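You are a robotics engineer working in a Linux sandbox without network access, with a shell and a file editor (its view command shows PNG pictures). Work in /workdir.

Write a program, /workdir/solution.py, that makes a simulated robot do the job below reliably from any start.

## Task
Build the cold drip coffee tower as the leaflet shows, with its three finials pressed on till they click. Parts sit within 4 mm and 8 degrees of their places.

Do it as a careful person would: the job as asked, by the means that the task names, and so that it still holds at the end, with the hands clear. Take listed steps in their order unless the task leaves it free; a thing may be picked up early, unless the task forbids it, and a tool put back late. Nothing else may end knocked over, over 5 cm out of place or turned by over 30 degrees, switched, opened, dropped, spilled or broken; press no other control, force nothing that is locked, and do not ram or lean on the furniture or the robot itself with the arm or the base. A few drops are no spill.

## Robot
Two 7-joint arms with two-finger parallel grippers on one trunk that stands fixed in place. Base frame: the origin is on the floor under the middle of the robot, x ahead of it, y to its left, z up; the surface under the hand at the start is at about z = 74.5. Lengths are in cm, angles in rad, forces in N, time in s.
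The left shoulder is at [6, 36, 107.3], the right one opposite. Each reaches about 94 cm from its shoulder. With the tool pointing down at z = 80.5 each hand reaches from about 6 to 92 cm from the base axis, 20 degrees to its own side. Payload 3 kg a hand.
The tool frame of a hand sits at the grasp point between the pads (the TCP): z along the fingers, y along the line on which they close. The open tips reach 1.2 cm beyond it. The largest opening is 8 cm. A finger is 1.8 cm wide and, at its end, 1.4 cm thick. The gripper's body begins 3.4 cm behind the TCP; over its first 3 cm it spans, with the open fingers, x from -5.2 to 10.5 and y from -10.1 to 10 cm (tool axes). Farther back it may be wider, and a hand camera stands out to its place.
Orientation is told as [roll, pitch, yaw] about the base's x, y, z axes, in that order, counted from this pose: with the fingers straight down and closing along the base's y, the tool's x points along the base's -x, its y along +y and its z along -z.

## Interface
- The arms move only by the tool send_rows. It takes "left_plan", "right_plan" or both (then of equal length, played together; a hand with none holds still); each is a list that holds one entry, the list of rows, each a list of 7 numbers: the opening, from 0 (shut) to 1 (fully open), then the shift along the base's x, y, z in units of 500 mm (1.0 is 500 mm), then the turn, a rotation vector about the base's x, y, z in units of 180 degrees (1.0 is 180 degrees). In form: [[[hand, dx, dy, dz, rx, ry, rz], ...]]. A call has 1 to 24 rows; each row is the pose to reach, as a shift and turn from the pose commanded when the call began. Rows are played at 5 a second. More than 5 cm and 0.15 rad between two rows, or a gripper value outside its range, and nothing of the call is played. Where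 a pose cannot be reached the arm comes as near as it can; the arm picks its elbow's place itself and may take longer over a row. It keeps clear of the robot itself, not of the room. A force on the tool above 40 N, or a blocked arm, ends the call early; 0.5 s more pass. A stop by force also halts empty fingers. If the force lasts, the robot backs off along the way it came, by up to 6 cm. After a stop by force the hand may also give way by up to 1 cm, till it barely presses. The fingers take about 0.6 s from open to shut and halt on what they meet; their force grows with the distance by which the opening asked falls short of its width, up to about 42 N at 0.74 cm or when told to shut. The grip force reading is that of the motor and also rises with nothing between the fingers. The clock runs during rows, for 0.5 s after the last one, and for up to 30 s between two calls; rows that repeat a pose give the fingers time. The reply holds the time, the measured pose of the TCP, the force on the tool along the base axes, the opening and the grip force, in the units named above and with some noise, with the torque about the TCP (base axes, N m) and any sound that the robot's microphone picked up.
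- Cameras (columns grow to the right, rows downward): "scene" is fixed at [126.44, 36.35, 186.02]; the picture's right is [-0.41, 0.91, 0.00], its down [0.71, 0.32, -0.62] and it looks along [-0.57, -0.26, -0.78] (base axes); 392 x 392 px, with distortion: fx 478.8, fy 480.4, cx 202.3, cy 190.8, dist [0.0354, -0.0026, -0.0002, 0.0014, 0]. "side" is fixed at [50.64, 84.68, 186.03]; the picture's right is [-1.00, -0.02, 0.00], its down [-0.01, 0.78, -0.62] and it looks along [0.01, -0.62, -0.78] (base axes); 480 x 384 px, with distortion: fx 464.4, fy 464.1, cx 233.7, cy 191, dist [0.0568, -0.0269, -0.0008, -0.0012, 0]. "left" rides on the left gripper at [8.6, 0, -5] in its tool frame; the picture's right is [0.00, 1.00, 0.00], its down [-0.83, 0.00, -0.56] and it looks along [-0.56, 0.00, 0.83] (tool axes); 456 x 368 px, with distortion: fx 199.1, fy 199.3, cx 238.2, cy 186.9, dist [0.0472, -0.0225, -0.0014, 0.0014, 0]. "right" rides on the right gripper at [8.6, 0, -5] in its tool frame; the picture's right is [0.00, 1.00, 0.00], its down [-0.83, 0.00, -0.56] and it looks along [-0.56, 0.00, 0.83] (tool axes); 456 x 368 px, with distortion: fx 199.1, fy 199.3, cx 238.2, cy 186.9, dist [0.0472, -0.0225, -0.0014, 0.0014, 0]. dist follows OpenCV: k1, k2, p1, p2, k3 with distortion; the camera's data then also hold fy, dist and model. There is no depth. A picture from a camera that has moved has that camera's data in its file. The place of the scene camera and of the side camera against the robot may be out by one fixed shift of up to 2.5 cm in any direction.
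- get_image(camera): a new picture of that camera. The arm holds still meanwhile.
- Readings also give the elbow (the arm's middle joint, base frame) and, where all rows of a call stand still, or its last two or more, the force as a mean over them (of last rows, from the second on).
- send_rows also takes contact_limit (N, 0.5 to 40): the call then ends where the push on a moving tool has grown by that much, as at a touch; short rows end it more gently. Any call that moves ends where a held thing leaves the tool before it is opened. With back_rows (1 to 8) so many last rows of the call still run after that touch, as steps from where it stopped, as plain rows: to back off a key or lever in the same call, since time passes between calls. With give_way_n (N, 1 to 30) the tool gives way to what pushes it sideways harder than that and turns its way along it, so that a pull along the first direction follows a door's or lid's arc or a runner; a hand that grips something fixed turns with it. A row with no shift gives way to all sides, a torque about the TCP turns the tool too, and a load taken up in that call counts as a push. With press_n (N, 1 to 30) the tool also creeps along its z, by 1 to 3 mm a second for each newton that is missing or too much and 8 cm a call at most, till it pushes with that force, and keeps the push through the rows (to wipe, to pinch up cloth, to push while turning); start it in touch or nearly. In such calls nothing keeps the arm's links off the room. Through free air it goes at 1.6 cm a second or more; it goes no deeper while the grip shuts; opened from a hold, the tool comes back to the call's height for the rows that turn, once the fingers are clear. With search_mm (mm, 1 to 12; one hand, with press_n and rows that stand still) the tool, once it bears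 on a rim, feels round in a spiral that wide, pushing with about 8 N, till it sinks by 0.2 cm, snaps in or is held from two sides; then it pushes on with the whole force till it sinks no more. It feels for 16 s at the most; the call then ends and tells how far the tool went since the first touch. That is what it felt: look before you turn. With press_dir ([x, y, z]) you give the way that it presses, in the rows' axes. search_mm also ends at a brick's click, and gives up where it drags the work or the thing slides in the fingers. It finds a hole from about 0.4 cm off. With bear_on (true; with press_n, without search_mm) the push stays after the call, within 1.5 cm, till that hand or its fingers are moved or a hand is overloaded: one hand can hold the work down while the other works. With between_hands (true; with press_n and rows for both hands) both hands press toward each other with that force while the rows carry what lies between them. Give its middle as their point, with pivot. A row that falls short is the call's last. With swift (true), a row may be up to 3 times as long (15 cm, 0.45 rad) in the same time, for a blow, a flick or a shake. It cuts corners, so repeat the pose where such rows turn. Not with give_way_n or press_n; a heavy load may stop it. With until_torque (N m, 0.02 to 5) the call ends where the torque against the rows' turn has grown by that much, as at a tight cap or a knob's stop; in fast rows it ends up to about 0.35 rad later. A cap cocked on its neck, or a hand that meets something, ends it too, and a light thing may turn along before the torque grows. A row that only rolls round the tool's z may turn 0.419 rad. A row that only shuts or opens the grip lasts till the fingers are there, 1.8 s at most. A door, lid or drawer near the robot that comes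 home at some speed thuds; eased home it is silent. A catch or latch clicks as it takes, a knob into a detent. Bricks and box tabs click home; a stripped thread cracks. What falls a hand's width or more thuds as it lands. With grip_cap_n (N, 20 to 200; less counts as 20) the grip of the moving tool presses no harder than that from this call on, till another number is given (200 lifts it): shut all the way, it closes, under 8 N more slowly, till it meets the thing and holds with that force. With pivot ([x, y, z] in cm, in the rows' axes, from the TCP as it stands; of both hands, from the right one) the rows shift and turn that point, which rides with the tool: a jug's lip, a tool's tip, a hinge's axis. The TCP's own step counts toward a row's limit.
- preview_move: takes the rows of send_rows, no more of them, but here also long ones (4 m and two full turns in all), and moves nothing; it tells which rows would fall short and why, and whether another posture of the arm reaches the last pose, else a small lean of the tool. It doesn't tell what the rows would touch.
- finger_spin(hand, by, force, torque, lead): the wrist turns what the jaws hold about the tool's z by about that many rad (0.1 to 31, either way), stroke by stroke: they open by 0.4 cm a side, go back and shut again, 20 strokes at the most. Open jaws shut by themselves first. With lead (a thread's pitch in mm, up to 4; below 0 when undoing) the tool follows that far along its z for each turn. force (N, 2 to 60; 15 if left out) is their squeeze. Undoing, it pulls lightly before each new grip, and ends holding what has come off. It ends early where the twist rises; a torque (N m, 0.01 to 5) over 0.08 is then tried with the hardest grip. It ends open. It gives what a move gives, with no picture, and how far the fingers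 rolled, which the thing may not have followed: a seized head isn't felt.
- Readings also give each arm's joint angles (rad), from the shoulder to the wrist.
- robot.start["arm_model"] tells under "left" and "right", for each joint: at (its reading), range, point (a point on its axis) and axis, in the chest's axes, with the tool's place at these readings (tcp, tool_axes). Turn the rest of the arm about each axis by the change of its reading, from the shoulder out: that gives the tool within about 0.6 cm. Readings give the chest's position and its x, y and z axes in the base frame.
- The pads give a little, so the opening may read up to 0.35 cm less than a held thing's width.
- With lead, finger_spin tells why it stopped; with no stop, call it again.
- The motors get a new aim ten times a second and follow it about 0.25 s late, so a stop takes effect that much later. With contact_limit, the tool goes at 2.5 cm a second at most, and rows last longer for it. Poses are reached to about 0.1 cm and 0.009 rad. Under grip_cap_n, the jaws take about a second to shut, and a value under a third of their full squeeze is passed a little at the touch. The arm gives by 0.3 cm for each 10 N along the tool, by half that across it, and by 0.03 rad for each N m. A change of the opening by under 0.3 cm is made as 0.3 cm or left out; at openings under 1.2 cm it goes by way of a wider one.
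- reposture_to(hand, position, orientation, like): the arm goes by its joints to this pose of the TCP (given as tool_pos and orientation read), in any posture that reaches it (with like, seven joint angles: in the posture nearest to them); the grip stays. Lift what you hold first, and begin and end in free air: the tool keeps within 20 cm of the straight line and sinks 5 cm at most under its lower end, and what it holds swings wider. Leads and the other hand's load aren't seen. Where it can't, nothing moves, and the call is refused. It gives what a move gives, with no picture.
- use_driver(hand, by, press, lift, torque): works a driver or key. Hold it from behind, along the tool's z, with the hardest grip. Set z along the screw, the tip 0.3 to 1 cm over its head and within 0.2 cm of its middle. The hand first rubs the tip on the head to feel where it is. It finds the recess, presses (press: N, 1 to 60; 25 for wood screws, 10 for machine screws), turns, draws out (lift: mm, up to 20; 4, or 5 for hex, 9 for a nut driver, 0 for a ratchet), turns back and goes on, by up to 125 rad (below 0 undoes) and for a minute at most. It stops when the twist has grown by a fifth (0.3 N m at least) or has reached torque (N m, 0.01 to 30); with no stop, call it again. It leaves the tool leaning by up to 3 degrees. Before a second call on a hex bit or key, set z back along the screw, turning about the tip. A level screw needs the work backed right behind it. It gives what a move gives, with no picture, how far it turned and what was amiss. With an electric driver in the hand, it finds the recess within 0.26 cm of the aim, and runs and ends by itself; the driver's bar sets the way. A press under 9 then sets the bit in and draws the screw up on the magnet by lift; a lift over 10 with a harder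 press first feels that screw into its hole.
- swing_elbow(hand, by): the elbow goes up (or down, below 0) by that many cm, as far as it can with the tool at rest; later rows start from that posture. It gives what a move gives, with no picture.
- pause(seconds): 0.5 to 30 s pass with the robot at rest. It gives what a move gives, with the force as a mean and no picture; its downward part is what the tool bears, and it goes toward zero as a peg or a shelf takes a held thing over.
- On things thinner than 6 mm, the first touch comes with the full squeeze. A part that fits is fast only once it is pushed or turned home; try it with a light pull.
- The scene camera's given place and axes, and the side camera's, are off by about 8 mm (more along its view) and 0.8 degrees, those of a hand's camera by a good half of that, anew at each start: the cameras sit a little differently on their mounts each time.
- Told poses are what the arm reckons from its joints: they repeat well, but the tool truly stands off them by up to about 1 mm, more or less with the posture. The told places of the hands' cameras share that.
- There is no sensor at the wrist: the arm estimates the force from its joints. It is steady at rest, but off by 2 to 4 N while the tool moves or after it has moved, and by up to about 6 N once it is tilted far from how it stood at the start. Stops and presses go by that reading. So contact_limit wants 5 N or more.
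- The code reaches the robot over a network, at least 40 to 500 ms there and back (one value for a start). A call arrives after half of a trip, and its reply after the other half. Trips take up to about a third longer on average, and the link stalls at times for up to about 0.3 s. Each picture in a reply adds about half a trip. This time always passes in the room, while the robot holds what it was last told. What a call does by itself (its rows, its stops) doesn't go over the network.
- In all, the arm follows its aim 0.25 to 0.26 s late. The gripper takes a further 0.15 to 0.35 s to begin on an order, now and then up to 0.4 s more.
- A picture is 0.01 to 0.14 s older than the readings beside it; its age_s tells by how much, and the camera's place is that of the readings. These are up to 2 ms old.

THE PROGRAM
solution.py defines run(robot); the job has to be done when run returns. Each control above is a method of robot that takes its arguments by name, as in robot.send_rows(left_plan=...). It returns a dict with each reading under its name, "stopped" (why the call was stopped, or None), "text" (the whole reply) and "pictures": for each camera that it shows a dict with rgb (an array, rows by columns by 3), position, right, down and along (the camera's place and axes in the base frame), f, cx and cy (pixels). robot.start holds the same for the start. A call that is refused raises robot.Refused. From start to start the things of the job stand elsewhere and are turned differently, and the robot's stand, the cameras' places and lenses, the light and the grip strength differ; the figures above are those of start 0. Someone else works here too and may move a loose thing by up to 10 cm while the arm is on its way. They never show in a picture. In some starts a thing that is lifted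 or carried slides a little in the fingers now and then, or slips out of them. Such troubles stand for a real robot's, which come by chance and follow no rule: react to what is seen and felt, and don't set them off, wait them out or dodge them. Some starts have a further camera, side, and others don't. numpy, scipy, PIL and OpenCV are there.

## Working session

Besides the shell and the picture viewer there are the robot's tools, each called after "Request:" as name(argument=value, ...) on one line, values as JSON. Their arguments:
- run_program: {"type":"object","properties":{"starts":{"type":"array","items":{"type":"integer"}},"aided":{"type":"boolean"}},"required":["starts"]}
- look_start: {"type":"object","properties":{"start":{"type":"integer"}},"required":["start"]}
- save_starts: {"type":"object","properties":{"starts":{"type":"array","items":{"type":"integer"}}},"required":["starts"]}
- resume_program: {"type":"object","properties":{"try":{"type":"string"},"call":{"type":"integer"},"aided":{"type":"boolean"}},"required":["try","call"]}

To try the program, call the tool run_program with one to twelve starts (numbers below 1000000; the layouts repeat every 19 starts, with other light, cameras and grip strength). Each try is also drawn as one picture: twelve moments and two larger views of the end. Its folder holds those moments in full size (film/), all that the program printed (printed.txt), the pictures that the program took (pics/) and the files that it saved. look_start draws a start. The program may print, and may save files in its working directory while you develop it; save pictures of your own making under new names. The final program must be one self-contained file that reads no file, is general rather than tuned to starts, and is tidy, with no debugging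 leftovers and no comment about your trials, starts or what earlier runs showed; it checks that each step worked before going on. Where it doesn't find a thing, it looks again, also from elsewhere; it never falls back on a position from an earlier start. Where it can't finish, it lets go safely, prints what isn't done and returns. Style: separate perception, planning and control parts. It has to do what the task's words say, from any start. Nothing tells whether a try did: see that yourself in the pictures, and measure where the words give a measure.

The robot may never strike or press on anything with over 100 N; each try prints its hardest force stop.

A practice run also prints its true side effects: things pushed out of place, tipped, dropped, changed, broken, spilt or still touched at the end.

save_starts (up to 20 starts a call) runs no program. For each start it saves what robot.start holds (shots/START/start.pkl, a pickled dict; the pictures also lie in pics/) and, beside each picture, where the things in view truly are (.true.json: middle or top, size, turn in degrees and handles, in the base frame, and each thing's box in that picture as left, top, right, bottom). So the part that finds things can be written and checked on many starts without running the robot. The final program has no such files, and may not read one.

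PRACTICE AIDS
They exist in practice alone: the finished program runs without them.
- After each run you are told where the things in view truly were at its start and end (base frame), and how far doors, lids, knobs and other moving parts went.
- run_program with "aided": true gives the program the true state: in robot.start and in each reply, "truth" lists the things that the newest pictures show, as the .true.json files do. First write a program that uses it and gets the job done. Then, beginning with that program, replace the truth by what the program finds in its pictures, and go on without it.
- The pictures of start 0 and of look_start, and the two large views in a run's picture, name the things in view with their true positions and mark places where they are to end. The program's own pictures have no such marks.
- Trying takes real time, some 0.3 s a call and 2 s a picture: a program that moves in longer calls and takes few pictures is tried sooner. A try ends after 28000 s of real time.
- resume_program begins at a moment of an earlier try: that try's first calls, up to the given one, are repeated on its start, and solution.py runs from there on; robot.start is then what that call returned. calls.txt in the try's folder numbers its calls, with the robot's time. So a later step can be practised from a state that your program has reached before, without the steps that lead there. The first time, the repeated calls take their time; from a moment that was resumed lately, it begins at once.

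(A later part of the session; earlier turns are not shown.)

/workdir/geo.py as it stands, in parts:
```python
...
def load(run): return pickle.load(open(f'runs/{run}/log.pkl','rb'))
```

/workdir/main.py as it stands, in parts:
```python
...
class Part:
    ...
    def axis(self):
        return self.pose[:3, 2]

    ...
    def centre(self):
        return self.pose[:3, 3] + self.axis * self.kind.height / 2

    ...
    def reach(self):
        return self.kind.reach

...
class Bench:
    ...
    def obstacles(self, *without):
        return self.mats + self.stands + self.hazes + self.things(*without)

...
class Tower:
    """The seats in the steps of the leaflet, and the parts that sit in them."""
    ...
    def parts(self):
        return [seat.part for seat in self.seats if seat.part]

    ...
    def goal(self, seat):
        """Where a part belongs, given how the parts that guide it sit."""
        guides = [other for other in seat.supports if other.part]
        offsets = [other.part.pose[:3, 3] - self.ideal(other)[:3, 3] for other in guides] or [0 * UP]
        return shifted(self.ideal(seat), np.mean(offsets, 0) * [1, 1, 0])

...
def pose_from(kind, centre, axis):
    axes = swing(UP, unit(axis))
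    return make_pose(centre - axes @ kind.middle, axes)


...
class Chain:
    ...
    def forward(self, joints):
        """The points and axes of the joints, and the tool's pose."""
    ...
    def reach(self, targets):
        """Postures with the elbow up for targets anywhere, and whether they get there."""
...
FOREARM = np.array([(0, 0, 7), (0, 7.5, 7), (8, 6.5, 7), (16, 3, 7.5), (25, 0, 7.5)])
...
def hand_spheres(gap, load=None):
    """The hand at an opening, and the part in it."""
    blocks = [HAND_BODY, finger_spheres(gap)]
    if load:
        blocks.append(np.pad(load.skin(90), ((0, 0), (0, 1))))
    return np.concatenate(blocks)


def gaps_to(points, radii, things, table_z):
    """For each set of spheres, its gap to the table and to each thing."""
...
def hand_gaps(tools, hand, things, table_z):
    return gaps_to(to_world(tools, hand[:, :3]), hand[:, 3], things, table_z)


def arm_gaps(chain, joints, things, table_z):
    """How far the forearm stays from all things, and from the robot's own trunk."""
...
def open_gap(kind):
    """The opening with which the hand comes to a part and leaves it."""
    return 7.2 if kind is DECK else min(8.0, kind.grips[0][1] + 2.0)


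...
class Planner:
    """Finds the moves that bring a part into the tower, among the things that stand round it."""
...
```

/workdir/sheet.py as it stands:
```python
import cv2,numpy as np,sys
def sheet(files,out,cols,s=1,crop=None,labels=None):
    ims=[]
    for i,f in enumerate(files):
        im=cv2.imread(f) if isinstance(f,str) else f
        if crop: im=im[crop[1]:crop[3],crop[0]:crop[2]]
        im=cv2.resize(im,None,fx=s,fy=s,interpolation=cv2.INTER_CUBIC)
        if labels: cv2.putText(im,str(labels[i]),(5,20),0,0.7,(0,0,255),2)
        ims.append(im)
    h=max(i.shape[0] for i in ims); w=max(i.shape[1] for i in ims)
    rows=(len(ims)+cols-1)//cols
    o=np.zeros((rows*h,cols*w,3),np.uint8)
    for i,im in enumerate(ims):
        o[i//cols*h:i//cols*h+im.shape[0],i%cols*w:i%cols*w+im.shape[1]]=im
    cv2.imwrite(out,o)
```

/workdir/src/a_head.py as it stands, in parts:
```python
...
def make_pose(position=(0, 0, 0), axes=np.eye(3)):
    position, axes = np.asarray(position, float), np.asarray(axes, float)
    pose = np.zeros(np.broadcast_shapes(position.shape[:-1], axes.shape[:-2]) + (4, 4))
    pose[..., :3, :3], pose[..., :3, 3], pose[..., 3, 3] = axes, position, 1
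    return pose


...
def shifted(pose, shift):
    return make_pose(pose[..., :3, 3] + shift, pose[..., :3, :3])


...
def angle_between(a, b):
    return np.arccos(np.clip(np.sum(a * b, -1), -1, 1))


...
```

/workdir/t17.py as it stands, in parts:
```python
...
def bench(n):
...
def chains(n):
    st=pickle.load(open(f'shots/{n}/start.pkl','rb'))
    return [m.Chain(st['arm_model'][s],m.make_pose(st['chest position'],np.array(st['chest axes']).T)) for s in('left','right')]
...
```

```bash
cd /workdir && sed -n 250,480p src/l_build.py; cat devtail.py
```

```text
                views.append(arm.look())
                arm.load = fit_load(arm.load, views[-1:], self.bench.things())
                return views
        raise Mishap(f"the {arm.side} arm finds no way to carry the {arm.load.kind.name}")

    def poise(self, arm, goal, above):
        """Brings the load to just above its goal. Gives a picture from there."""
        if arm.go(shifted(aligned(arm.load, goal, arm.pose), above * UP), 0.5, contact_limit=2 * TOUCH):
            arm.go(shifted(arm.pose, 2 * UP), 1.0)
            raise Mishap(f"the {arm.load.kind.name} met something on its way down")
        view = arm.look()
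        arm.load = fit_load(arm.load, [view], self.bench.things())
        return view

    def lower(self, arm, goal, above):
        """Lets the poised load down on its goal till it bears. Gives how far above the goal it has stopped."""
        target = aligned(arm.load, goal, arm.pose)
        if not arm.is_at(shifted(target, above * UP), 0.03):
            arm.go(shifted(target, above * UP))
        return self.sink(arm, target)

    def sink(self, arm, target):
        arm.go(shifted(arm.pose, (target[2, 3] - 0.6 - arm.pose[2, 3]) * UP), 0.22, contact_limit=TOUCH)
        return arm.pose[2, 3] - target[2, 3]

    def insert(self, arm, seat):
        """Sets the load into its seat, and feels for the way in if it bears on a rim."""
        for _ in range(3):
            views = self.carry(arm, self.tower.goal(seat), seat.entry + 2.5, guide_points(self.tower, seat))
            if not self.follow_tower(arm, seat.supports, views):
                continue
            views.append(self.poise(arm, self.tower.goal(seat), seat.entry + 0.7))
            if not self.follow_tower(arm, seat.supports, views):
                continue
            left = self.lower(arm, self.tower.goal(seat), seat.entry + 0.7)
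            for _ in range(2):
                if left > 0.3:
                    target = shifted(arm.pose, -left * UP)
                    arm.stand(5, press_n=9, search_mm=4, press_dir=[0, 0, -1])
                    arm.go(shifted(arm.pose, 0.3 * UP))
                    left = self.sink(arm, target)
            if abs(left) <= 0.35:
                return
            arm.go(shifted(arm.pose, (seat.entry + 2.5 - left) * UP), 1.0)
        raise Mishap(f"the {seat.kind.name} does not go in")

    def release(self, arm):
        """Opens the hand and draws it back. Gives the part where it was let go."""
        part, retreat = arm.held(), retreat_of(arm.load.kind, inverse(arm.load.pose))
        arm.load = None
        arm.set_gap(open_gap(part.kind))
        self.bench.parts.append(part)
        arm.go(drawn_back(arm.pose, retreat), 1.0)
        return part

    def check_seat(self, arm, part, seat):
        """Makes sure from pictures that a part that was let go sits in its seat."""
        views = [arm.look()]
        views += self.look_at(arm, part.skin(), 1, [arm.pose[:3, :3]], views)
        goal, things = self.tower.goal(seat), self.bench.things(part)
        start = Part(part.kind, shifted(part.pose, (goal[2, 3] - part.pose[2, 3]) * UP))
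        motion, share = fit_parts([start], views, things, spring([0.2, 0.2, 0.1], 0.03))
        part.pose, part.score = motion @ start.pose, share
        ideal = Part(part.kind, goal)
        if share < 0.25 or np.linalg.norm(part.centre - ideal.centre) > 0.4 or angle_between(part.axis, UP) > 0.12:
            raise Mishap(f"the {part.kind.name} does not sit in its place")
        part.pose = shifted(goal, (part.centre - ideal.centre) * [1, 1, 0])
        seat.part = part

    def put_by(self, arm, goal):
        """Sets the load down on the table."""
        self.carry(arm, goal, LIFT)
        self.poise(arm, goal, 1.2)
        self.lower(arm, goal, 1.2)
        return self.release(arm)

    def shift(self, part, seats, coming=()):
        """Makes one move with a part: into a seat, or to a place from which it will go in better."""
        rough = self.planner(part, seats, coming).direct()
        if np.isfinite(rough.cost):
            arm, choices = self.use(self.arms[rough.arm]), [swing(rough.take[:3, 2], -UP) @ rough.take[:3, :3]]
        else:
            arm, choices = self.arm_for(part.centre), []
        views = self.inspect(arm, part, choices)
        planner = self.planner(part, seats, coming)
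        move = planner.by_way_of_a_rest() if coming else planner.best()
        if not np.isfinite(move.cost):
            raise Mishap(f"no grip was found for the {part.kind.name}")
        if self.arms[move.arm] is not arm:
            arm = self.use(self.arms[move.arm])
            load = Part(part.kind, inverse(move.take) @ part.pose)
            views = self.inspect(arm, part)
            move.take = aligned(load, part.pose, move.take)
        self.pick(arm, part, move.take, views)
        if move.seat:
            self.insert(arm, move.seat)
            self.check_seat(arm, self.release(arm), move.seat)
        else:
            self.put_by(arm, move.goal)

    def press(self, seat):
        """Presses a finial home with the shut fingertips."""
        top = seat.part.pose[:3, 3] + (FINIAL.height + 1.2) * UP
        tools = make_pose(top, turn(np.outer(np.arange(12) * np.pi / 6, UP)) @ TOOL_DOWN)
        for arm in sorted(self.arms, key=lambda arm: arm is not self.active):
            self.use(arm).set_gap(0)
            costs = posture_costs(arm.chain, tools, self.bench.obstacles(), self.bench.height)
            costs += 0.2 * np.abs(twist_between(arm.pose, tools))
            if any(self.travel(arm, shifted(tool, 2.5 * UP), tool) for tool in tools[np.argsort(costs)[:4]]):
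                break
        else:
            raise Mishap("the arms find no way to press a finial")
        snaps = arm.snaps
        arm.look()
        self.sink(arm, make_pose(top))
        arm.stand(10, press_n=30)
        for _ in range(6):
            if arm.snaps == snaps and arm.go(shifted(arm.pose, -0.15 * UP), 0.05):
                break
        arm.go(shifted(arm.pose, 4.5 * UP), 1.0)
        seat.pressed = arm.snaps > snaps
        if not seat.pressed:
            raise Mishap("a finial did not click")

    # ---- The job ---------------------------------------------------------------------

    def recover(self):
        """After a mishap, brings the hands into a state from which a step can begin anew."""
        for arm in [arm for arm in self.arms if arm.load]:
            part, load, arm.load = arm.held(), arm.load, None
            arm.stand(4)
            if arm.gap < arm.EMPTY:
                arm.set_gap(min(grip_width(part.kind), 2.0))
                self.lose(part)
                continue
            arm.load = load
            planner = self.planner(part, [])
            for goal in (pose for spot in planner.free_spots(3) for pose, _, _ in planner.rest_poses(spot)):
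                if placements(load, goal, arm.pose, arm.chain, self.bench.obstacles(), self.bench.height):
                    self.put_by(arm, goal)
                    break
            else:
                raise Mishap(f"no place was found to put down the {part.kind.name}")

    def persist(self, done, action, tries):
        """Repeats an action till its aim is reached."""
        for _ in range(tries):
            if done():
                break
            try:
                self.recover()
                self.catch_up()
                action()
            except (Mishap, self.robot.Refused) as mishap:
                print(f"Trying again: {mishap}")
        return done()

    def find_base(self):
        if not self.known(BASE):
            return self.search_table()
        base = self.known(BASE)[0]
        self.inspect(self.arm_for(base.centre), base)
        self.tower = Tower(base)

    def make_room(self):
        """Moves parts away from the base where the tower would later keep the hands from them."""
        for number, step in enumerate(self.tower.steps):
            coming = [Part(seat.kind, self.tower.goal(seat)) for seat in itertools.chain(*self.tower.steps[:number])]
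            for part in self.loose(step[0].kind):
                if coming and self.tower.distance(part.centre) < 22:
                    self.persist(lambda: part not in self.bench.parts or part in self.reachable,
                                 lambda: self.clear_away(part, step, coming), 4)

    def clear_away(self, part, step, coming):
        if part.kind is FINIAL:
            self.inspect(self.arm_for(part.centre), part)
        planner = self.planner(part, step, coming)
        if planner.onward_cost(part.pose) > planner.FAIR_COST + 2 and np.isfinite(planner.by_way_of_a_rest().cost):
            self.shift(part, step, coming)
        self.reachable.append(part)

    def advance(self, step):
        """Does the next thing towards finishing a step."""
        kind, free = step[0].kind, [seat for seat in step if not seat.part]
        unpressed = [seat for seat in step if seat.part and kind is FINIAL and not seat.pressed]
        if unpressed:
            self.press(unpressed[0])
        elif self.loose(kind):
            here = self.active.pose[:3, 3]
            part = min(self.loose(kind), key=lambda part: (round(part.axis[2]), np.linalg.norm(part.centre - here)))
            self.shift(part, free)
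        else:
            self.search_table()

    @staticmethod
    def finished(step):
        return all(seat.part and (seat.pressed or seat.kind is not FINIAL) for seat in step)

    def build(self):
        self.survey()
        self.persist(lambda: not self.lacking(), self.search_table, 1)
        if not self.persist(lambda: self.tower, self.find_base, 5):
            return
        self.make_room()
        for step in self.tower.steps:
            if not self.persist(lambda: self.finished(step), lambda: self.advance(step), 6 + 4 * len(step)):
                return

    def leave(self):
        """Puts down what is still held, takes the hands away and tells what isn't done."""
        self.missing = []
        self.persist(lambda: not any(arm.load for arm in self.arms), lambda: None, 3)
        for arm in sorted(self.arms, key=lambda arm: arm is not self.active):
            try:
                self.park(arm)
            except (Mishap, self.robot.Refused) as mishap:
                print(f"The {arm.side} arm stays where it is: {mishap}")
        undone = [step[0].kind.name for step in self.tower.steps if not self.finished(step)] if self.tower else ["all"]
        print(f"Not done: {', '.join(undone)}." if undone else "The tower is built.")


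def run(robot):
    builder = Builder(robot)
    try:
        builder.build()
    except (Mishap, robot.Refused) as mishap:
        print(f"Giving up: {mishap}")
    builder.leave()


# DEV ----------------------------------------------------------------------------------
import time as _t, pickle as _p, traceback as _tb, builtins as _b
np.set_printoptions(precision=2, suppress=True, linewidth=200)
_N={'drip tower base':BASE,'drip carafe':CARAFE,'short tower post':SHORT_POST,'long tower post':LONG_POST,'tower deck':DECK,'grounds glass':GROUNDS_GLASS,'filter stone':STONE,'water flask':FLASK,'flask lid':LID,'finial':FINIAL}
_KN={v:k for k,v in list(globals().items()) if isinstance(v,Kind)}
_S=dict(truth=[],n=0,t=0,log=[],calls=0,f=None,b=None)
def _w(*a):
    print(f"{_S['t']:.0f}s c{_S['calls']} p{_S['n']}",*a,file=_S['f'],flush=True)
def _pk(p): return p and (_KN[p.kind],p.pose.copy(),p.score)
def _err(p):
    T=[t for t in _S['truth'] if _N.get(t['name']) is p.kind]
    if not T: return f'{p.centre} t{np.degrees(np.arccos(np.clip(p.axis[2],-1,1))):.0f} s{p.score:.2f} notruth'
    t=min(T,key=lambda t:np.linalg.norm(p.centre-t['centre']))
    s=f"{p.centre} err{p.centre-t['centre']} t{np.degrees(np.arccos(np.clip(p.axis[2],-1,1))):.1f}/{t['tilt']} s{p.score:.2f}"
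    if p.kind.keyed: s+=f" dyaw{(np.degrees(np.arctan2(p.pose[1,0],p.pose[0,0]))-t['yaw']-90+60)%120-60:.1f}"
    return s
class _R:
    def __init__(s,r): s.r=r; s.start=r.start; s.Refused=r.Refused
    def __getattr__(s,k):
        def f(**kw):
            try: o=getattr(s.r,k)(**kw)
            except s.Refused as e: _w('REFUSED',k,e); raise
            _S['calls']+=1; _S['t']=o.get('time_s',_S['t'])
            if k=='get_image':
                t=o.get('truth') or []; _S['truth']=t['things'] if isinstance(t,dict) else t
                _S['pic']={a:b for a,b in o['pictures'][kw['camera']].items() if a!='rgb'}
            ex=[x for x in o['text'].split('\n') if x and not x.startswith(('left_','right_','chest','time_s','left joints','right joints','stopped','every row','stops so far'))] if k!='get_image' else []
            if o['stopped'] or ex:
                side='left' if 'left_plan' in kw else 'right'
                _w('   ',k,(o['stopped'] or '')[:90],str(ex)[:230],o.get(side+'_tool_pos'),o.get(side+'_force'),o.get(side+'_finger_gap'))
            if k=='reposture_to': _w('REPOSTURE',kw['hand'])
            return o
        return f
def _hook(c,name,after=None,before=None):
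    o=getattr(c,name) if isinstance(c,type) else c[name]
    def f(*a,**k):
        if before: before(*a,**k)
        r=o(*a,**k)
        if after: after(r,*a,**k)
        return r
    if isinstance(c,type): setattr(c,name,f)
    else: c[name]=f
def _look(v,arm):
    v.n=_S['n']; _S['n']+=1
    _S['log'].append(dict(ev='view',n=v.n,side=arm.side,pic=_S['pic'],mount=arm.mount,gap=arm.gap,load=_pk(arm.load),truth=_S['truth'],joints=arm.joints,call=_S['calls']))
def _ev(ev,views=(),**k):
    B=_S['b']; bench=B.bench
    _S['log'].append(dict(ev=ev,views=[v.n for v in views],parts=[_pk(p) for p in bench.parts],fix=[_pk(p) if isinstance(p,Part) else (p.pose,p.section,p.half_width) for p in bench.fixtures],
        mats=[(p.pose,p.section,p.half_width) for p in bench.mats],outline=bench.outline,height=bench.height,bare=bench.bare if ev=='survey' else None,
        seats=[bench.parts.index(s.part) if s.part in bench.parts else None for s in B.tower.seats] if B.tower else None,**k))
def _held(arm): return Part(arm.load.kind,arm.pose@arm.load.pose,arm.load.score)
_hook(Arm,'look',_look)
_hook(Builder,'__init__',lambda r,b,robot:_S.update(b=b))
_hook(Builder,'survey',lambda r,b:(_ev('survey'),_w('survey',b.bench.height,[(p.kind.name[:5],round(p.score,2)) for p in b.bench.parts+b.bench.fixtures if isinstance(p,Part)])))
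_hook(globals(),'find_again',before=lambda p,v,bench:_ev('inspect',v,part=bench.parts.index(p)),after=lambda r,p,v,bench:_w('inspect',p.kind.name,len(v),_err(r) if r else 'NONE','moved %.1f'%np.linalg.norm(r.centre-p.centre) if r else ''))
_hook(Builder,'confirm',before=lambda b,p,v:_ev('confirm',v,part=b.bench.parts.index(p)),after=lambda r,b,p,v:_w('  confirm',_err(p)))
_hook(Builder,'pick',before=lambda b,arm,p,take,v:_w('PICK',p.kind.name,arm.side,'lean %.0f'%np.degrees(angle_between(take[:3,2],-UP)),'slant %.0f'%np.degrees(angle_between(take[:3,2],-p.axis))),after=lambda r,b,arm,*a:_w('  gap',arm.gap,'q',arm.joints))
_hook(Builder,'recover',before=lambda b:_p.dump(_S['log'],open('log.pkl','wb')))
_hook(globals(),'fit_tower',before=lambda t,g,v,b:_ev('tower',v,guides=[t.seats.index(s) for s in g]),after=lambda r,t,g,v,b:_w('  tower',r,'%.2f'%_S['tshare'],[_err(s.part) for s in g][:1]))
_hook(globals(),'fit_parts',after=lambda r,p,*a,**k:p[0].kind is BASE and _S.update(tshare=r[1]))
_hook(globals(),'find_tower',before=lambda t,v,b:_ev('findtower',v),after=lambda r,t,v,b:_w('FINDTOWER',r,_err(t.foot.part)))
_hook(globals(),'find_parts',before=lambda w,v,bench,known,lo,hi,**k:_S['b'].bench is bench and _ev('find',v,wanted={_KN[a]:b for a,b in w.items()},lo=lo,hi=hi))
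def _play(r,arm,path,**k):
    if len(path)>3 and not r:
        q=arm.chain.follow(path[None],_S['q0'])[0][0,-1]; d=np.abs(q-arm.joints).max()
        _S['log'].append(dict(ev='play',side=arm.side,q0=_S['q0'],q1=arm.joints,path=path.astype('f4')))
_hook(Arm,'play',before=lambda arm,path,**k:_S.update(q0=arm.joints),after=_play)
def _elb(r,arm):
    if np.abs(arm.joints-_S['qe']).max()>1e-9: _w('  elbow',_S['qe'],arm.joints,arm.pose[:3,3]-_S['pe'])
_hook(Arm,'raise_elbow',before=lambda arm:_S.update(qe=arm.joints,pe=arm.pose[:3,3]),after=_elb)
_hook(globals(),'fit_load',before=lambda l,v,th:_ev('load',v,load=_pk(l)),after=lambda r,l,v,th:_w('  load',r.pose[:3,3]-l.pose[:3,3],np.degrees(rotvec(r.pose[:3,:3]@l.pose[:3,:3].T)),'s%.2f'%r.score))
_hook(Builder,'sink',before=lambda b,arm,t:arm.load and _w('  over',_err(_held(arm)),'lean %.0f'%np.degrees(angle_between(arm.pose[:3,2],-UP))),after=lambda r,b,arm,t:_w('  left %.2f'%r))
_hook(globals(),'is_gone',after=lambda r,p,v,b:r and (_ev('gone',v,part=b.parts.index(p)),_w('GONE',p.kind.name,_err(p))))
_hook(Builder,'check_seat',before=lambda b,arm,p,s:_ev('seat',part=b.bench.parts.index(p),seat=b.tower.seats.index(s),first=_S['n']),after=lambda r,b,arm,p,s:_w('SEATED',p.kind.name,_err(p),'cpu %.0f'%_t.process_time()))
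_hook(Builder,'put_by',after=lambda r,b,arm,g:_w('PUTBY',r.kind.name,r.centre,r.axis))
_hook(Builder,'search_near',after=lambda r,b,p:_w('search_near',p.kind.name,[_err(q) for q in b.known(p.kind)]))
_hook(Builder,'search_table',after=lambda r,b:(_ev('search'),_w('search_table',{k.name:len(b.known(k)) for k in CONTENTS if len(b.known(k))<CONTENTS[k]})))
_hook(Builder,'travel',after=lambda r,b,arm,end,then=None:r or _w('NOWAY',arm.side,arm.pose[:3,3],end[:3,3],end[:3,2],arm.joints))
_hook(Mishap,'__init__',lambda r,s,msg:_w('MISHAP',msg))
_run=run
def run(robot):
    _S['f']=open('dev.txt','w')
    try: _run(_R(robot))
    except Exception: _w(_tb.format_exc()); print(_tb.format_exc()[-600:])
    _w('END cpu %.0f'%_t.process_time()); _p.dump(_S['log'],open('log.pkl','wb'))
```

```bash
cd /workdir && cat t14.py t17.py rp.py dev.py lg.sh; ls cache runs
```

```text
from dev import *
import time,sys
for n in map(int,sys.argv[1:]) if sys.argv[1:] else STARTS:
    S=survey(n);V=S['left']+S['right'];t=time.time();m.DBG=dbg if len(sys.argv)==2 else None
    B=m.survey_bench(V,74.5)
    print(n,'%.0fs'%(time.time()-t),report(B,tparts(truth(n))),'mats',np.array([(x.section[1,0],x.half_width) for x in B.mats]).ravel(),len(B.fixtures),flush=True)
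from dev import *
import time,sys
def bench(n):
    f=f'cache/b{n}.pkl'
    if not os.path.exists(f):
        S=survey(n);B=m.survey_bench(S['left']+S['right'],74.5)
        names={k:getattr(m,k) for k in dir(m) if isinstance(getattr(m,k),m.Kind)}
        for p in B.parts+B.fixtures:
            if isinstance(p,m.Part): p.kind=[k for k in names if names[k] is p.kind][0]
        pickle.dump(B,open(f,'wb'))
    B=pickle.load(open(f,'rb'))
    for p in B.parts+B.fixtures:
        if isinstance(p,m.Part): p.kind=getattr(m,p.kind)
    return B
def chains(n):
    st=pickle.load(open(f'shots/{n}/start.pkl','rb'))
    return [m.Chain(st['arm_model'][s],m.make_pose(st['chest position'],np.array(st['chest axes']).T)) for s in('left','right')]
def desc(mv,p):
    if not np.isfinite(mv.cost): return 'NONE'
    g=m.inverse(p.pose)@mv.take
    return f"{'LR'[mv.arm]} c{mv.cost:.1f} lean{np.degrees(m.angle_between(mv.take[:3,2],-m.UP)):.0f} sl{np.degrees(m.angle_between(g[:3,2],-m.UP)):.0f}"+('' if mv.seat else f' REST{mv.goal[:3,3]} ax{mv.goal[:3,2]}')
if __name__=='__main__':
  for k in m.CONTENTS:
    if k is not m.BASE: print(k.name,len(m.grips_of(k)[0]),end='; ')
  print()
  for n in map(int,sys.argv[1:]):
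    B=bench(n);C=chains(n);T=m.Tower([p for p in B.parts if p.kind is m.BASE][0]);print('start',n,len(B.bare))
    for p in B.parts:
        if p.kind in(m.SHORT_POST,m.LONG_POST,m.DECK,m.LID) or (p.kind is m.FINIAL and p.axis[2]>.9): p.pose=m.pose_from(p.kind,p.centre,m.UP) if not p.kind.keyed else p.pose
    for step in T.steps:
        for _ in step:
            free=[s for s in step if not s.part]
            p=max([p for p in B.parts if p.kind is step[0].kind and p not in T.parts()],key=lambda p:p.centre[1])
            t=time.time();mv=m.Planner(p,free,T,B,C,[0,0]).best()
            if mv.cost>5 or p.axis[2]<.9 or time.time()-t>2: print('  ',p.kind.name,p.centre,p.axis,desc(mv,p),'%.1fs'%(time.time()-t),flush=True)
            s=mv.seat or free[0]; p.pose=T.goal(s); s.part=p
from dev import *
import glob,functools
class Run:
    def __init__(s,d):
        s.d='runs/'+d; s.L=pickle.load(open(s.d+'/log.pkl','rb')); s.V=[l for l in s.L if l['ev']=='view']; s.E=[l for l in s.L if l['ev'] not in('view','play')]
        s.F=sorted([f for f in glob.glob(s.d+'/pics/*.png') if not os.path.basename(f).startswith('000')],key=lambda f:int(os.path.basename(f).split('_')[0]))
        assert len(s.F)>=len(s.V),(len(s.F),len(s.V))
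    def view(s,n):
        l=s.V[n]; v=m.View(dict(l['pic'],rgb=np.ascontiguousarray(cv2.imread(s.F[n])[...,::-1])),l['mount'],l['gap'],part(l['load'])); v.n=n; v.truth=l['truth']; v.side=l['side']; return v
    def views(s,e): return [s.view(n) for n in e['views']]
    def bench(s,e):
        B=m.Bench(e['height'],e['outline']); B.mats=[m.Prism(*x) for x in e['mats']]; B.parts=[part(p) for p in e['parts']]
        B.fixtures=[part(x) if isinstance(x[0],str) else m.Prism(*x) for x in e['fix']]; B.bare=s.E[0]['bare']; return B
    def tower(s,e,B):
        T=m.Tower(B.parts[e['seats'][0]])
        for seat,i in zip(T.seats,e['seats']): seat.part=None if i is None else B.parts[i]
        return T
    def events(s,ev,kind=None):
        return [e for e in s.E if e['ev']==ev and (kind is None or (e['load'] if ev=='load' else e['parts'][e['part']])[0]==kind)]
def part(p): return p and m.Part(getattr(m,p[0]),p[1].copy(),p[2])
import main as m,pickle,numpy as np,os,cv2
from lay import truth
np.set_printoptions(precision=2,suppress=True,linewidth=170)
STARTS=(1,2,3,5,6,8,9,10,14,15,16,18)
def survey(n,tags=('survey',)):
    L=pickle.load(open(f'/workdir/runs/009_start{n}/log.pkl','rb')); out={}
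    f=f'/workdir/cache/m{n}.pkl'; os.makedirs('/workdir/cache',exist_ok=True)
    if not os.path.exists(f):
        pickle.dump({s:m.calibrate([m.View(l['pic']) for l in L if l['side']==s and l['tag']=='survey'],74.5) for s in('left','right')},open(f,'wb'))
    M=pickle.load(open(f,'rb'))
    return {s:[m.View(l['pic'],M[s][0]) for l in L if l['side']==s and l['tag'] in tags] for s in M}
KINDS={'drip tower base':m.BASE,'drip carafe':m.CARAFE,'short tower post':m.SHORT_POST,'long tower post':m.LONG_POST,'tower deck':m.DECK,'grounds glass':m.GROUNDS_GLASS,'filter stone':m.STONE,'water flask':m.FLASK,'flask lid':m.LID,'finial':m.FINIAL}
def tpart(t):
    k=KINDS[t['name']];y=np.radians(t['yaw']);tl=np.radians(t['tilt'])
    R=m.turn(m.UP*y)@m.turn(m.EX*tl)@m.turn(m.UP*np.pi/2)
    return m.Part(k,m.make_pose(np.array(t['centre'])-R@k.middle,R))
def tparts(T): return [tpart(t) for t in (T['things'] if isinstance(T,dict) else T) if t['name'] in KINDS]
def crop(view,parts,things=(),size=220,focus=None,pad=1.25):
    p=focus or parts[0]; c=view.project(p.centre[None])[0]; r=max(14,p.reach*pad*view.focal[0]/((p.centre-view.eye)@view.pose[:3,2]))
    s=size/(2*r); A=np.array([[s,0,size/2-s*c[0]],[0,s,size/2-s*c[1]]])
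    im=cv2.warpAffine(np.ascontiguousarray(view.rgb[...,::-1]),A,(size,size),flags=cv2.INTER_CUBIC)
    for q in parts:
        pts,_=m.visible_contour([q],np.eye(4),view,[t for t in things if t is not q])
        for u in view.project(pts) if len(pts) else []:
            u=A@[*u,1]; cv2.circle(im,(int(u[0]*16),int(u[1]*16)),10,(255,0,255) if q is p else (255,255,0),-1,cv2.LINE_AA,4)
    return im
def facing(V,p,n):
    o=[v for v in V if v.shows(v.project(p.centre[None]))[0]]
    return sorted(o,key=lambda v:np.linalg.norm(v.eye-p.centre))[:n]
from sheet import sheet

PAL=np.array([[60,90,130],[120,200,200],[160,0,160],[255,0,0],[0,128,255],[0,255,255],[255,255,0],[255,255,255]],'f')
def paint(c): return np.clip(c.astype('f')@PAL/(255 if c.dtype==np.uint8 else 1),0,255).astype('u1')
def report(B,P):
    s=''
    for k in list(m.CONTENTS)+[m.HOLDER]:
        F=[p for p in B.parts+B.fixtures if getattr(p,'kind',0) is k];s+=k.name[:2]+k.name[-1]+':'
        for p in F:
            d=min([np.linalg.norm(p.centre-q.centre) for q in P if q.kind is k]+[99]);tl=np.degrees(np.arccos(p.axis[2]))
            s+=f'{p.score*100:.0f}'+(f'/{d:.1f}' if .25<d<3 or (d>3 and k not in(m.FINIAL,m.HOLDER)) else '')+(f'/t{tl:.0f}' if tl>5 else '')+' '
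        if len(F)<m.CONTENTS.get(k,2): s+='MISSING '
    return s
def dbg(C):
    o=[]
    for p in sorted(C,key=lambda p:-p.score):
        if sum(q.kind is p.kind and np.linalg.norm(q.centre-p.centre)<3 for q in o)<1 and sum(q.kind is p.kind for q in o)<5:o.append(p)
    print(' '.join(f'{p.kind.name[:4]}({p.centre[0]:.0f},{p.centre[1]:.0f},{p.centre[2]:.0f} t{np.degrees(np.arccos(p.axis[2])):.0f}){p.score*100:.0f}' for p in o))
#!/bin/bash
# usage: lg.sh dir [grep pattern]
grep -v "as much as was asked" runs/$1/dev.txt | grep -v "send_rows  \['stops so far[^']*'\]" | sed 's/; the commanded pose is now the measured one//; s/stopped in row//' | grep -E "${2:-.}" | cut -c1-${3:-170}
cache:
b15.pkl
b3.pkl
b8.pkl
b9.pkl
col.pkl
colX.npy
m1.pkl
m10.pkl
m14.pkl
m15.pkl
m16.pkl
m18.pkl
m2.pkl
m3.pkl
m5.pkl
m6.pkl
m8.pkl
m9.pkl
rough.pkl
tones.txt

runs:
002_start0
003_start0
004_start0
005_start0
005_start13
006_start17
007_start4
008_start0
009_start1
009_start10
009_start14
009_start15
009_start16
009_start18
009_start2
009_start3
009_start5
009_start6
009_start8
009_start9
010_start12
010_start4
```

```bash
cd /workdir && rm -f cache/b*.pkl && export OMP_NUM_THREADS=1 && (python t14.py 1 2 3 5 6 8 > o1.txt 2>&1 & python t14.py 9 10 14 15 16 18 > o2.txt 2>&1; wait; cat o1.txt o2.txt)
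```

```text
1 16s bae:64 dek:75 64 sht:62 53 51 lot:70 64 54 cae:40/0.5/t19 grs:60/t92 flk:56 fie:65/t25 lid:66 fil:85 85 74 hor:53 MISSING  mats [14.09 13.64 14.12 13.69] 2
2 15s bae:66 dek:75 68 sht:69/0.3 68/0.3 65/0.3 lot:56 54 50 cae:50/0.6 grs:58/0.3/t91 flk:51 fie:74 lid:56 fil:73/t7 73/t6 57/0.3/t5 hor:44 42  mats [14.07 13.65 13.68 14.15] 3
3 14s bae:68/0.3 dek:73 67 sht:69 67 65 lot:62 58 56 cae:48/0.8/t18 grs:65/0.3/t47 flk:53/t91 fie:73 lid:58 fil:78/t10 77 68/0.3/t7 hor:48 41  mats [13.74 14.02 14.07 13.66] 3
5 16s bae:69/0.3 dek:69 69 sht:71/0.3 69/0.3 59/0.3 lot:58 58/0.5 51 cae:49/0.4 grs:59/0.3/t91 flk:52 fie:68/t17 lid:61 fil:73/t8 66/t7 64/0.3/t5 hor:46 43  mats [13.65 14.1  13.64 14.12] 3
6 15s bae:70 dek:77 66 sht:60 54 53 lot:67 65 56 cae:42/0.5 grs:50/t93 flk:49/t90 fie:65 lid:68 fil:79 77 74 hor:47 MISSING  mats [13.68 14.1  13.7  13.95] 2
8 16s bae:72 dek:81 74 sht:61 61 52 lot:73 73 66 cae:47 grs:56/t47 flk:59 fie:73 lid:70 fil:86 80 69 hor:48 40  mats [13.64 14.05 14.04 13.67] 3
9 17s bae:71 dek:72 69 sht:63 62 54 lot:62 58 54 cae:46 grs:58/t90 flk:60/t77 fie:65/t21 lid:60 fil:82 80/t6 72/t5 hor:51 41  mats [13.68 14.1  13.74 14.16] 3
10 15s bae:71 dek:76 70 sht:72 67 64 lot:67 56 51 cae:50/0.4 grs:62 flk:55/t90 fie:73 lid:60 fil:77 76/t8 75/t6 hor:44 MISSING  mats [13.68 13.99 13.68 14.09] 2
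14 14s bae:73 dek:76 62 sht:53 49 44 lot:66 65 61 cae:39/0.5 grs:45 flk:57/t90 fie:66 lid:68/0.3 fil:84 75/t7 72 hor:59 MISSING  mats [13.65 14.05 13.74 14.13] 2
15 16s bae:75 dek:79 72 sht:69 65 58 lot:76 73 67 cae:49/0.4 grs:55/t47 flk:52 fie:71 lid:71 fil:85 85/t5 76/0.4/t5 hor:56 39  mats [13.64 14.   13.64 14.13] 3
16 15s bae:70 dek:78 76 sht:68 67 59 lot:60 59 51 cae:53/0.4 grs:67/t46 flk:57 fie:75 lid:67 fil:76 74 73 hor:44 42  mats [14.14 13.64 13.6  14.07] 3
18 16s bae:67 dek:68 66 sht:69 59 56 lot:62 60 58 cae:46/0.3 grs:55 flk:55/t89 fie:70/t19 lid:64 fil:76 69/0.3 68/t6 hor:50 MISSING  mats [13.61 14.14 13.7  14.11] 2
```

```bash
cd /workdir && export OMP_NUM_THREADS=1 && (python t17.py 1 3 5 6 8 2 > o1.txt 2>&1 & python t17.py 9 10 14 15 16 18 > o2.txt 2>&1; wait; cat o1.txt o2.txt)
```

```text
deck 4; short post 91; long post 93; carafe 47; grounds glass 68; flask 55; filter stone 102; lid 39; finial 144; 
start 1 655
   deck [52.97 38.63 77.14] [0.   0.01 1.  ] NONE 0.0s
   grounds glass [69.53 56.2  77.26] [-0.11  0.99 -0.03] L c5.4 lean35 sl60 0.3s
   filter stone [46.87 18.23 78.77] [ 0.01 -0.43  0.9 ] R c5.5 lean18 sl15 0.4s
start 3 611
   deck [51.51 34.43 77.07] [ 0. -0.  1.] NONE 0.0s
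   grounds glass [75.19 42.2  77.64] [0.71 0.19 0.68] L c2.9 lean17 sl30 0.4s
   finial [ 52.82 -13.71  75.63] [0. 0. 1.] R c5.4 lean15 sl15 1.0s
   flask [ 82.17 -38.04  77.33] [ 1.    0.03 -0.02] R c9.0 lean14 sl105 REST[ 51.05 -51.    77.5 ] ax[1. 0. 0.] 0.3s
start 5 653
   carafe [48.65 30.84 79.11] [-0.    0.04  1.  ] NONE 0.3s
   deck [46.32 44.1  77.2 ] [0.   0.01 1.  ] NONE 0.0s
   grounds glass [76.96 43.69 77.4 ] [ 0.56 -0.83 -0.02] L c14.9 lean20 sl105 REST[82.   53.55 77.3 ] ax[0. 1. 0.] 2.3s
   finial [56.85 -3.63 75.84] [0.33 0.94 0.01] R c16.9 lean16 sl105 REST[ 42.   -37.05  75.48] ax[0. 1. 0.] 6.5s
   finial [ 37.33 -11.57  75.65] [0. 0. 1.] R c5.5 lean15 sl15 0.4s
start 6 558
   carafe [57.63 30.64 78.91] [-0.01 -0.04  1.  ] NONE 0.2s
   deck [49.51 44.73 77.1 ] [-0.01  0.01  1.  ] NONE 0.0s
   grounds glass [69.64 59.97 77.29] [ 0.29  0.96 -0.04] L c4.5 lean32 sl60 0.5s
Traceback (most recent call last):
  File "/workdir/t17.py", line 33, in <module>
    p=max([p for p in B.parts if p.kind is step[0].kind and p not in T.parts()],key=lambda p:p.centre[1])
ValueError: max() iterable argument is empty
deck 4; short post 91; long post 93; carafe 47; grounds glass 68; flask 55; filter stone 102; lid 39; finial 144; 
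start 9 682
   deck [39.03 34.9  77.14] [ 0. -0.  1.] NONE 0.0s
   grounds glass [60.8  28.17 77.32] [ 0.35 -0.94 -0.01] NONE 0.3s
   finial [ 39.62 -17.19  76.51] [0. 0. 1.] R c5.2 lean0 sl0 1.1s
   finial [ 27.35 -18.9   75.5 ] [0. 0. 1.] R c5.7 lean15 sl15 0.8s
   flask [ 47.94 -25.26  78.73] [-0.28  0.93  0.23] R c4.1 lean17 sl60 0.3s
start 10 675
   deck [42.51 35.22 77.15] [-0. -0.  1.] NONE 0.0s
   finial [ 47.57 -13.19  75.71] [0. 0. 1.] NONE 1.4s
   flask [ 72.16 -41.75  77.45] [ 0.96 -0.29  0.  ] R c4.7 lean15 sl75 0.3s
start 14 647
   carafe [49.55 26.92 78.87] [ 0.   -0.03  1.  ] NONE 0.2s
   deck [45.86 40.9  77.06] [0.   0.01 1.  ] NONE 0.0s
   finial [53.48 -9.43 75.54] [0. 0. 1.] NONE 0.9s
   flask [ 71.04 -28.39  77.42] [ 0.96  0.29 -0.  ] R c11.3 lean21 sl105 REST[ 40.05 -47.    77.5 ] ax[1. 0. 0.] 0.3s
start 15 636
   carafe [56.32 29.82 78.95] [-0.03  0.    1.  ] NONE 0.2s
   deck [49.25 43.65 77.17] [-0.    0.01  1.  ] NONE 0.0s
   grounds glass [60.77 55.45 77.79] [-0.24  0.7   0.68] L c3.6 lean32 sl45 0.5s
   filter stone [39.85 29.99 79.2 ] [0.   0.01 1.  ] L c5.7 lean30 sl30 0.8s
   finial [58.35 -3.2  75.81] [0. 0. 1.] NONE 1.3s
start 16 685
   carafe [62.94 30.61 78.87] [-0.01 -0.    1.  ] NONE 0.2s
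   deck [53.63 44.13 77.1 ] [-0.01  0.01  1.  ] NONE 0.0s
   grounds glass [77.12 46.95 77.77] [0.71 0.11 0.7 ] L c2.8 lean1 sl45 0.5s
start 18 576
   carafe [50.73 31.65 79.07] [0.01 0.   1.  ] NONE 0.2s
   deck [44.31 50.26 77.13] [-0.    0.01  1.  ] NONE 0.0s
   filter stone [42.28 29.58 78.69] [-0.02 -0.32  0.95] NONE 0.4s
   finial [45.85  5.16 75.81] [0. 0. 1.] NONE 0.9s
   flask [ 75.81 -28.66  77.43] [ 0.91 -0.41  0.02] R c6.1 lean14 sl75 0.2s
```

```bash
cd /workdir && cat > t18.py <<'E'
from t17 import *
def upto(n,kind,idx=0):
    B=bench(n);C=chains(n);T=m.Tower([p for p in B.parts if p.kind is m.BASE][0])
    for p in B.parts:
        if p.kind in(m.SHORT_POST,m.LONG_POST,m.LID) or (p.kind is m.FINIAL and p.axis[2]>.9): p.pose=m.pose_from(p.kind,p.centre,m.UP)
    for step in T.steps:
        for _ in step:
            free=[s for s in step if not s.part]
            p=max([p for p in B.parts if p.kind is step[0].kind and p not in T.parts()],key=lambda p:p.centre[1])
            if p.kind is kind:
                if idx==0: return B,C,T,p,free
                idx-=1
            s=free[0]; p.pose=T.goal(s); s.part=p
def name(t): return t.kind.name if isinstance(t,m.Part) else 'prism'
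def why(B,C,T,p,free):
    P=m.Planner(p,free,T,B,C,[0,0])
    print(p.kind.name,p.centre,p.axis,'takes',P.takes.min((1,2)),'puts',[x.min(1) for x in P.puts.values()])
    flat=P.tools.reshape(-1,4,4); hand=m.hand_spheres(m.open_gap(p.kind))
    ok=m.angle_between(flat[:,:3,2],-m.UP)<1.65
    g=m.hand_gaps(flat[ok],hand,P.things,B.height)
    for sh in(m.LIFT*m.UP,-m.LIFT*flat[:,:3,2]): g=np.minimum(g,m.hand_gaps(m.shifted(flat,sh)[ok],hand,P.things,B.height))
    nm=['table']+[name(t) for t in P.things]
    for k in np.argsort(-g.min(1))[:6]:
        t=flat[ok][k]; j,able=C[int(t[1,3]<0)].reach(t[None]); 
        print('  ',t[:3,3],t[:3,2],[(nm[i],round(g[k,i],2)) for i in np.argsort(g[k])[:2]],able,m.arm_gaps(C[int(t[1,3]<0)],j,P.things,B.height))
if __name__=='__main__':
    for n,k,i in[(1,m.DECK,0),(5,m.CARAFE,0),(16,m.CARAFE,0),(9,m.GROUNDS_GLASS,0),(18,m.STONE,0)]:
        print(n);why(*upto(n,k,i))
E
OMP_NUM_THREADS=1 python t18.py
```

```text
1
deck [52.97 38.63 77.14] [0.   0.01 1.  ] takes [inf inf] puts [array([2.22, 0.7 ])]
   [55.43 34.46 78.12] [-0.   -0.01 -1.  ] [('prism', np.float64(1.28)), ('table', np.float64(2.28))] [ True] [-7.85]
   [55.43 34.46 78.12] [-0.   -0.01 -1.  ] [('prism', np.float64(1.28)), ('table', np.float64(2.28))] [ True] [-7.84]
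   [48.13 38.6  78.1 ] [-0.   -0.01 -1.  ] [('prism', np.float64(1.28)), ('table', np.float64(2.28))] [ True] [-7.65]
   [48.13 38.6  78.1 ] [-0.   -0.01 -1.  ] [('prism', np.float64(1.28)), ('table', np.float64(2.28))] [ True] [-7.65]
   [55.37 42.86 78.04] [-0.   -0.01 -1.  ] [('prism', np.float64(1.18)), ('table', np.float64(2.18))] [False] [-7.81]
   [55.37 42.86 78.04] [-0.   -0.01 -1.  ] [('prism', np.float64(1.18)), ('table', np.float64(2.18))] [ True] [-7.87]
5
carafe [48.65 30.84 79.11] [-0.    0.04  1.  ] takes [inf inf] puts [array([1.79, 1.26])]
   [48.65 30.88 80.36] [ 0.   -0.04 -1.  ] [('table', np.float64(3.0)), ('prism', np.float64(3.0))] [False] [-6.03]
   [48.65 30.88 80.36] [ 0.   -0.04 -1.  ] [('table', np.float64(3.0)), ('prism', np.float64(3.0))] [False] [-6.06]
   [48.56 31.22 80.5 ] [ 0.13 -0.51 -0.85] [('table', np.float64(3.0)), ('prism', np.float64(3.0))] [ True] [-4.85]
   [48.48 31.19 80.5 ] [ 0.25 -0.46 -0.85] [('table', np.float64(3.0)), ('prism', np.float64(3.0))] [ True] [-4.93]
   [48.4  30.45 80.42] [ 0.35  0.59 -0.73] [('table', np.float64(3.0)), ('prism', np.float64(3.0))] [ True] [-5.18]
   [48.52 30.4  80.42] [ 0.18  0.66 -0.73] [('table', np.float64(3.0)), ('prism', np.float64(3.0))] [ True] [-5.28]
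16
carafe [62.94 30.61 78.87] [-0.01 -0.    1.  ] takes [inf inf] puts [array([1.16, 1.33])]
   [62.62 30.43 80.28] [ 0.44  0.25 -0.86] [('filter stone', np.float64(2.9)), ('table', np.float64(3.0))] [False] [-4.95]
   [62.74 30.61 80.35] [ 0.27  0.   -0.96] [('filter stone', np.float64(2.62)), ('short post', np.float64(2.74))] [ True] [-8.46]
   [62.81 30.61 80.11] [ 0.27  0.   -0.96] [('filter stone', np.float64(2.6)), ('short post', np.float64(2.65))] [ True] [-8.19]
   [62.57 30.26 80.16] [ 0.51  0.5  -0.7 ] [('short post', np.float64(2.47)), ('table', np.float64(3.0))] [ True] [-5.84]
   [62.68 30.36 80.28] [ 0.36  0.36 -0.86] [('short post', np.float64(2.42)), ('base', np.float64(2.88))] [False] [-5.07]
   [62.75 30.56 80.35] [ 0.26  0.07 -0.96] [('short post', np.float64(2.37)), ('filter stone', np.float64(2.62))] [ True] [-7.89]
9
grounds glass [60.8  28.17 77.32] [ 0.35 -0.94 -0.01] takes [inf inf] puts [array([0.92, 0.73])]
   [61.32 26.79 77.99] [ 0.09 -0.24 -0.97] [('prism', np.float64(0.83)), ('prism', np.float64(1.04))] [ True] [-6.92]
   [61.32 26.79 77.99] [ 0.09 -0.24 -0.97] [('prism', np.float64(0.83)), ('prism', np.float64(1.04))] [ True] [-6.93]
   [61.34 26.73 77.75] [ 0.09 -0.24 -0.97] [('prism', np.float64(0.69)), ('prism', np.float64(0.8))] [ True] [-7.2]
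   [61.34 26.73 77.75] [ 0.09 -0.24 -0.97] [('prism', np.float64(0.69)), ('prism', np.float64(0.8))] [ True] [-7.2]
   [61.75 25.67 77.98] [ 0.09 -0.24 -0.97] [('prism', np.float64(0.52)), ('prism', np.float64(1.04))] [ True] [-6.93]
   [61.75 25.67 77.98] [ 0.09 -0.24 -0.97] [('prism', np.float64(0.52)), ('prism', np.float64(1.04))] [ True] [-6.93]
18
filter stone [42.28 29.58 78.69] [-0.02 -0.32  0.95] takes [inf inf] puts [array([1.46, 2.04])]
   [42.42 28.95 82.52] [-0.29 -0.79 -0.55] [('table', np.float64(3.0)), ('prism', np.float64(3.0))] [ True] [-5.75]
   [41.77 28.99 81.95] [ 0.66 -0.59 -0.47] [('table', np.float64(3.0)), ('prism', np.float64(3.0))] [ True] [-7.58]
   [42.22 28.4  82.14] [-0.03 -0.66 -0.75] [('table', np.float64(3.0)), ('prism', np.float64(3.0))] [ True] [-3.87]
   [42.23 28.58 81.62] [ 0.16 -0.43 -0.89] [('table', np.float64(3.0)), ('prism', np.float64(3.0))] [ True] [-3.79]
   [42.25 28.89 82.25] [-0.02 -0.44 -0.9 ] [('table', np.float64(3.0)), ('prism', np.float64(3.0))] [ True] [-2.88]
   [42.23 28.58 81.62] [ 0.61 -0.14 -0.78] [('table', np.float64(3.0)), ('prism', np.float64(3.0))] [False] [-12.62]
```

```bash
cd /workdir && cat > t19.py <<'E'
from t18 import *
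B,C,T,p,free=upto(1,m.DECK,0)
for s,c in zip((1,-1),C):
    t=m.make_pose([55,34*s,78.1],m.TOOL_DOWN)
    j,able=c.reach(t[None]); pts,ax,_=c.forward(j)
    print(j,able); print(pts[0]); print(ax[0])
    f=pts[:,4:5]-m.FOREARM[:,:1]*ax[:,4:5]+m.FOREARM[:,1:2]*ax[:,5:6]
    print(f[0]); print(m.arm_gaps(c,j,[],74.5), m.gaps_to(f,m.FOREARM[:,2],B.obstacles(),74.5))
print([ (name(t),t.centre) for t in B.obstacles()])
E
OMP_NUM_THREADS=1 python t19.py
```

```text
[[ 0.06  0.42 -0.01  2.4   0.02  0.32  0.03]] [ True]
[[  5.99  35.99 107.31]
 [  5.99  35.99 107.31]
 [ 18.94  35.24 136.12]
 [ 26.45  34.92 132.74]
 [ 46.2   34.23  98.8 ]
 [ 46.2   34.23  98.8 ]
 [ 55.    34.01  88.1 ]]
[[ 0.    0.   -1.  ]
 [ 0.06  1.    0.  ]
 [-0.41  0.02 -0.91]
 [ 0.04  1.    0.01]
 [-0.31  0.01  0.95]
 [ 0.03  1.   -0.  ]
 [-0.   -0.    1.  ]]
[[46.2  34.23 98.8 ]
 [46.4  41.73 98.8 ]
 [48.86 40.66 91.2 ]
 [51.25 37.1  83.59]
 [53.97 34.03 75.04]]
[-6.96] [[-6.96  3.   -7.96  3.    3.    3.    3.   -5.75  3.    3.    3.    3.    3.    3.    3.    3.    3.    3.    3.    3.    3.    3.  ]]
[[ 0.06  0.42 -0.01  2.4   0.02  0.32  0.03]] [ True]
[[  5.99 -36.01 107.31]
 [  5.99 -36.01 107.31]
 [ 18.94 -35.25 136.13]
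 [ 26.46 -34.93 132.74]
 [ 46.2  -34.24  98.8 ]
 [ 46.2  -34.24  98.8 ]
 [ 55.   -34.    88.1 ]]
[[ 0.    0.    1.  ]
 [-0.06  1.    0.  ]
 [ 0.41  0.02  0.91]
 [-0.05  1.   -0.01]
 [ 0.31  0.01 -0.95]
 [-0.03  1.   -0.  ]
 [ 0.    0.   -1.  ]]
[[ 46.2  -34.24  98.8 ]
 [ 46.   -26.75  98.8 ]
 [ 43.54 -27.81 106.4 ]
 [ 41.15 -31.38 114.01]
 [ 38.44 -34.45 122.56]]
[3.] [[3. 3. 3. 3. 3. 3. 3. 3. 3. 3. 3. 3. 3. 3. 3. 3. 3. 3. 3. 3. 3. 3.]]
[('prism', array([ 57.18, -24.34,  74.5 ])), ('prism', array([58.59, 33.49, 74.5 ])), ('prism', array([92.02, -2.89, 88.1 ])), ('holder', array([ 67.46, -32.46,  77.82])), ('deck', array([ 52.16, -30.07,  77.04])), ('base', array([54.79,  3.68, 76.22])), ('deck', array([52.97, 38.63, 77.14])), ('long post', array([ 67.93, -21.33,  82.38])), ('long post', array([ 67.18, -12.4 ,  82.37])), ('short post', array([60.88,  2.44, 82.91])), ('long post', array([ 67.57, -16.87,  82.35])), ('short post', array([52.87,  9.6 , 82.9 ])), ('short post', array([50.68, -0.91, 82.95])), ('grounds glass', array([69.53, 56.2 , 77.26])), ('flask', array([ 73.6 , -34.55,  80.26])), ('carafe', array([54.8 ,  3.7 , 80.37])), ('lid', array([ 58.91, -15.65,  77.03])), ('filter stone', array([46.87, 18.23, 78.77])), ('finial', array([ 49.63, -19.31,  76.51])), ('finial', array([ 44.42, -19.41,  76.53])), ('finial', array([ 46.15, -12.04,  76.45]))]
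```

```bash
cd /workdir && python - <<'E'
import pickle,numpy as np
st=pickle.load(open('shots/1/start.pkl','rb'))
for s in('left','right'): print(st['arm_model'][s]['range'],st['arm_model'][s]['at'])
E
ls runs/010_start4 runs/010_start4/film | head -50
```

```text
[[-2.86234, 2.86234], [-1.72788, 1.72788], [-2.86234, 2.86234], [0.10472, 3.03687], [-2.86234, 2.86234], [-0.57596, 3.12414], [-3.64774, 2.07694]] [0.33214, 0.33423, 0.06597, 1.71252, -0.02461, 1.09676, 0.40841]
[[-2.86234, 2.86234], [-1.72788, 1.72788], [-2.86234, 2.86234], [0.10472, 3.03687], [-2.86234, 2.86234], [-0.57596, 3.12414], [-3.64774, 2.07694]] [0.01169, -0.38851, 0.05603, 2.6824, 0.02827, 0.84736, 0.04451]
runs/010_start4:
calls.txt
dev.txt
film
film.png
log.pkl
pics
printed.txt
solution.py

runs/010_start4/film:
00_0s.png
01_37s.png
02_80s.png
03_138s.png
04_193s.png
05_273s.png
06_426s.png
07_587s.png
08_766s.png
09_895s.png
10_1046s.png
11_1200s.png
```

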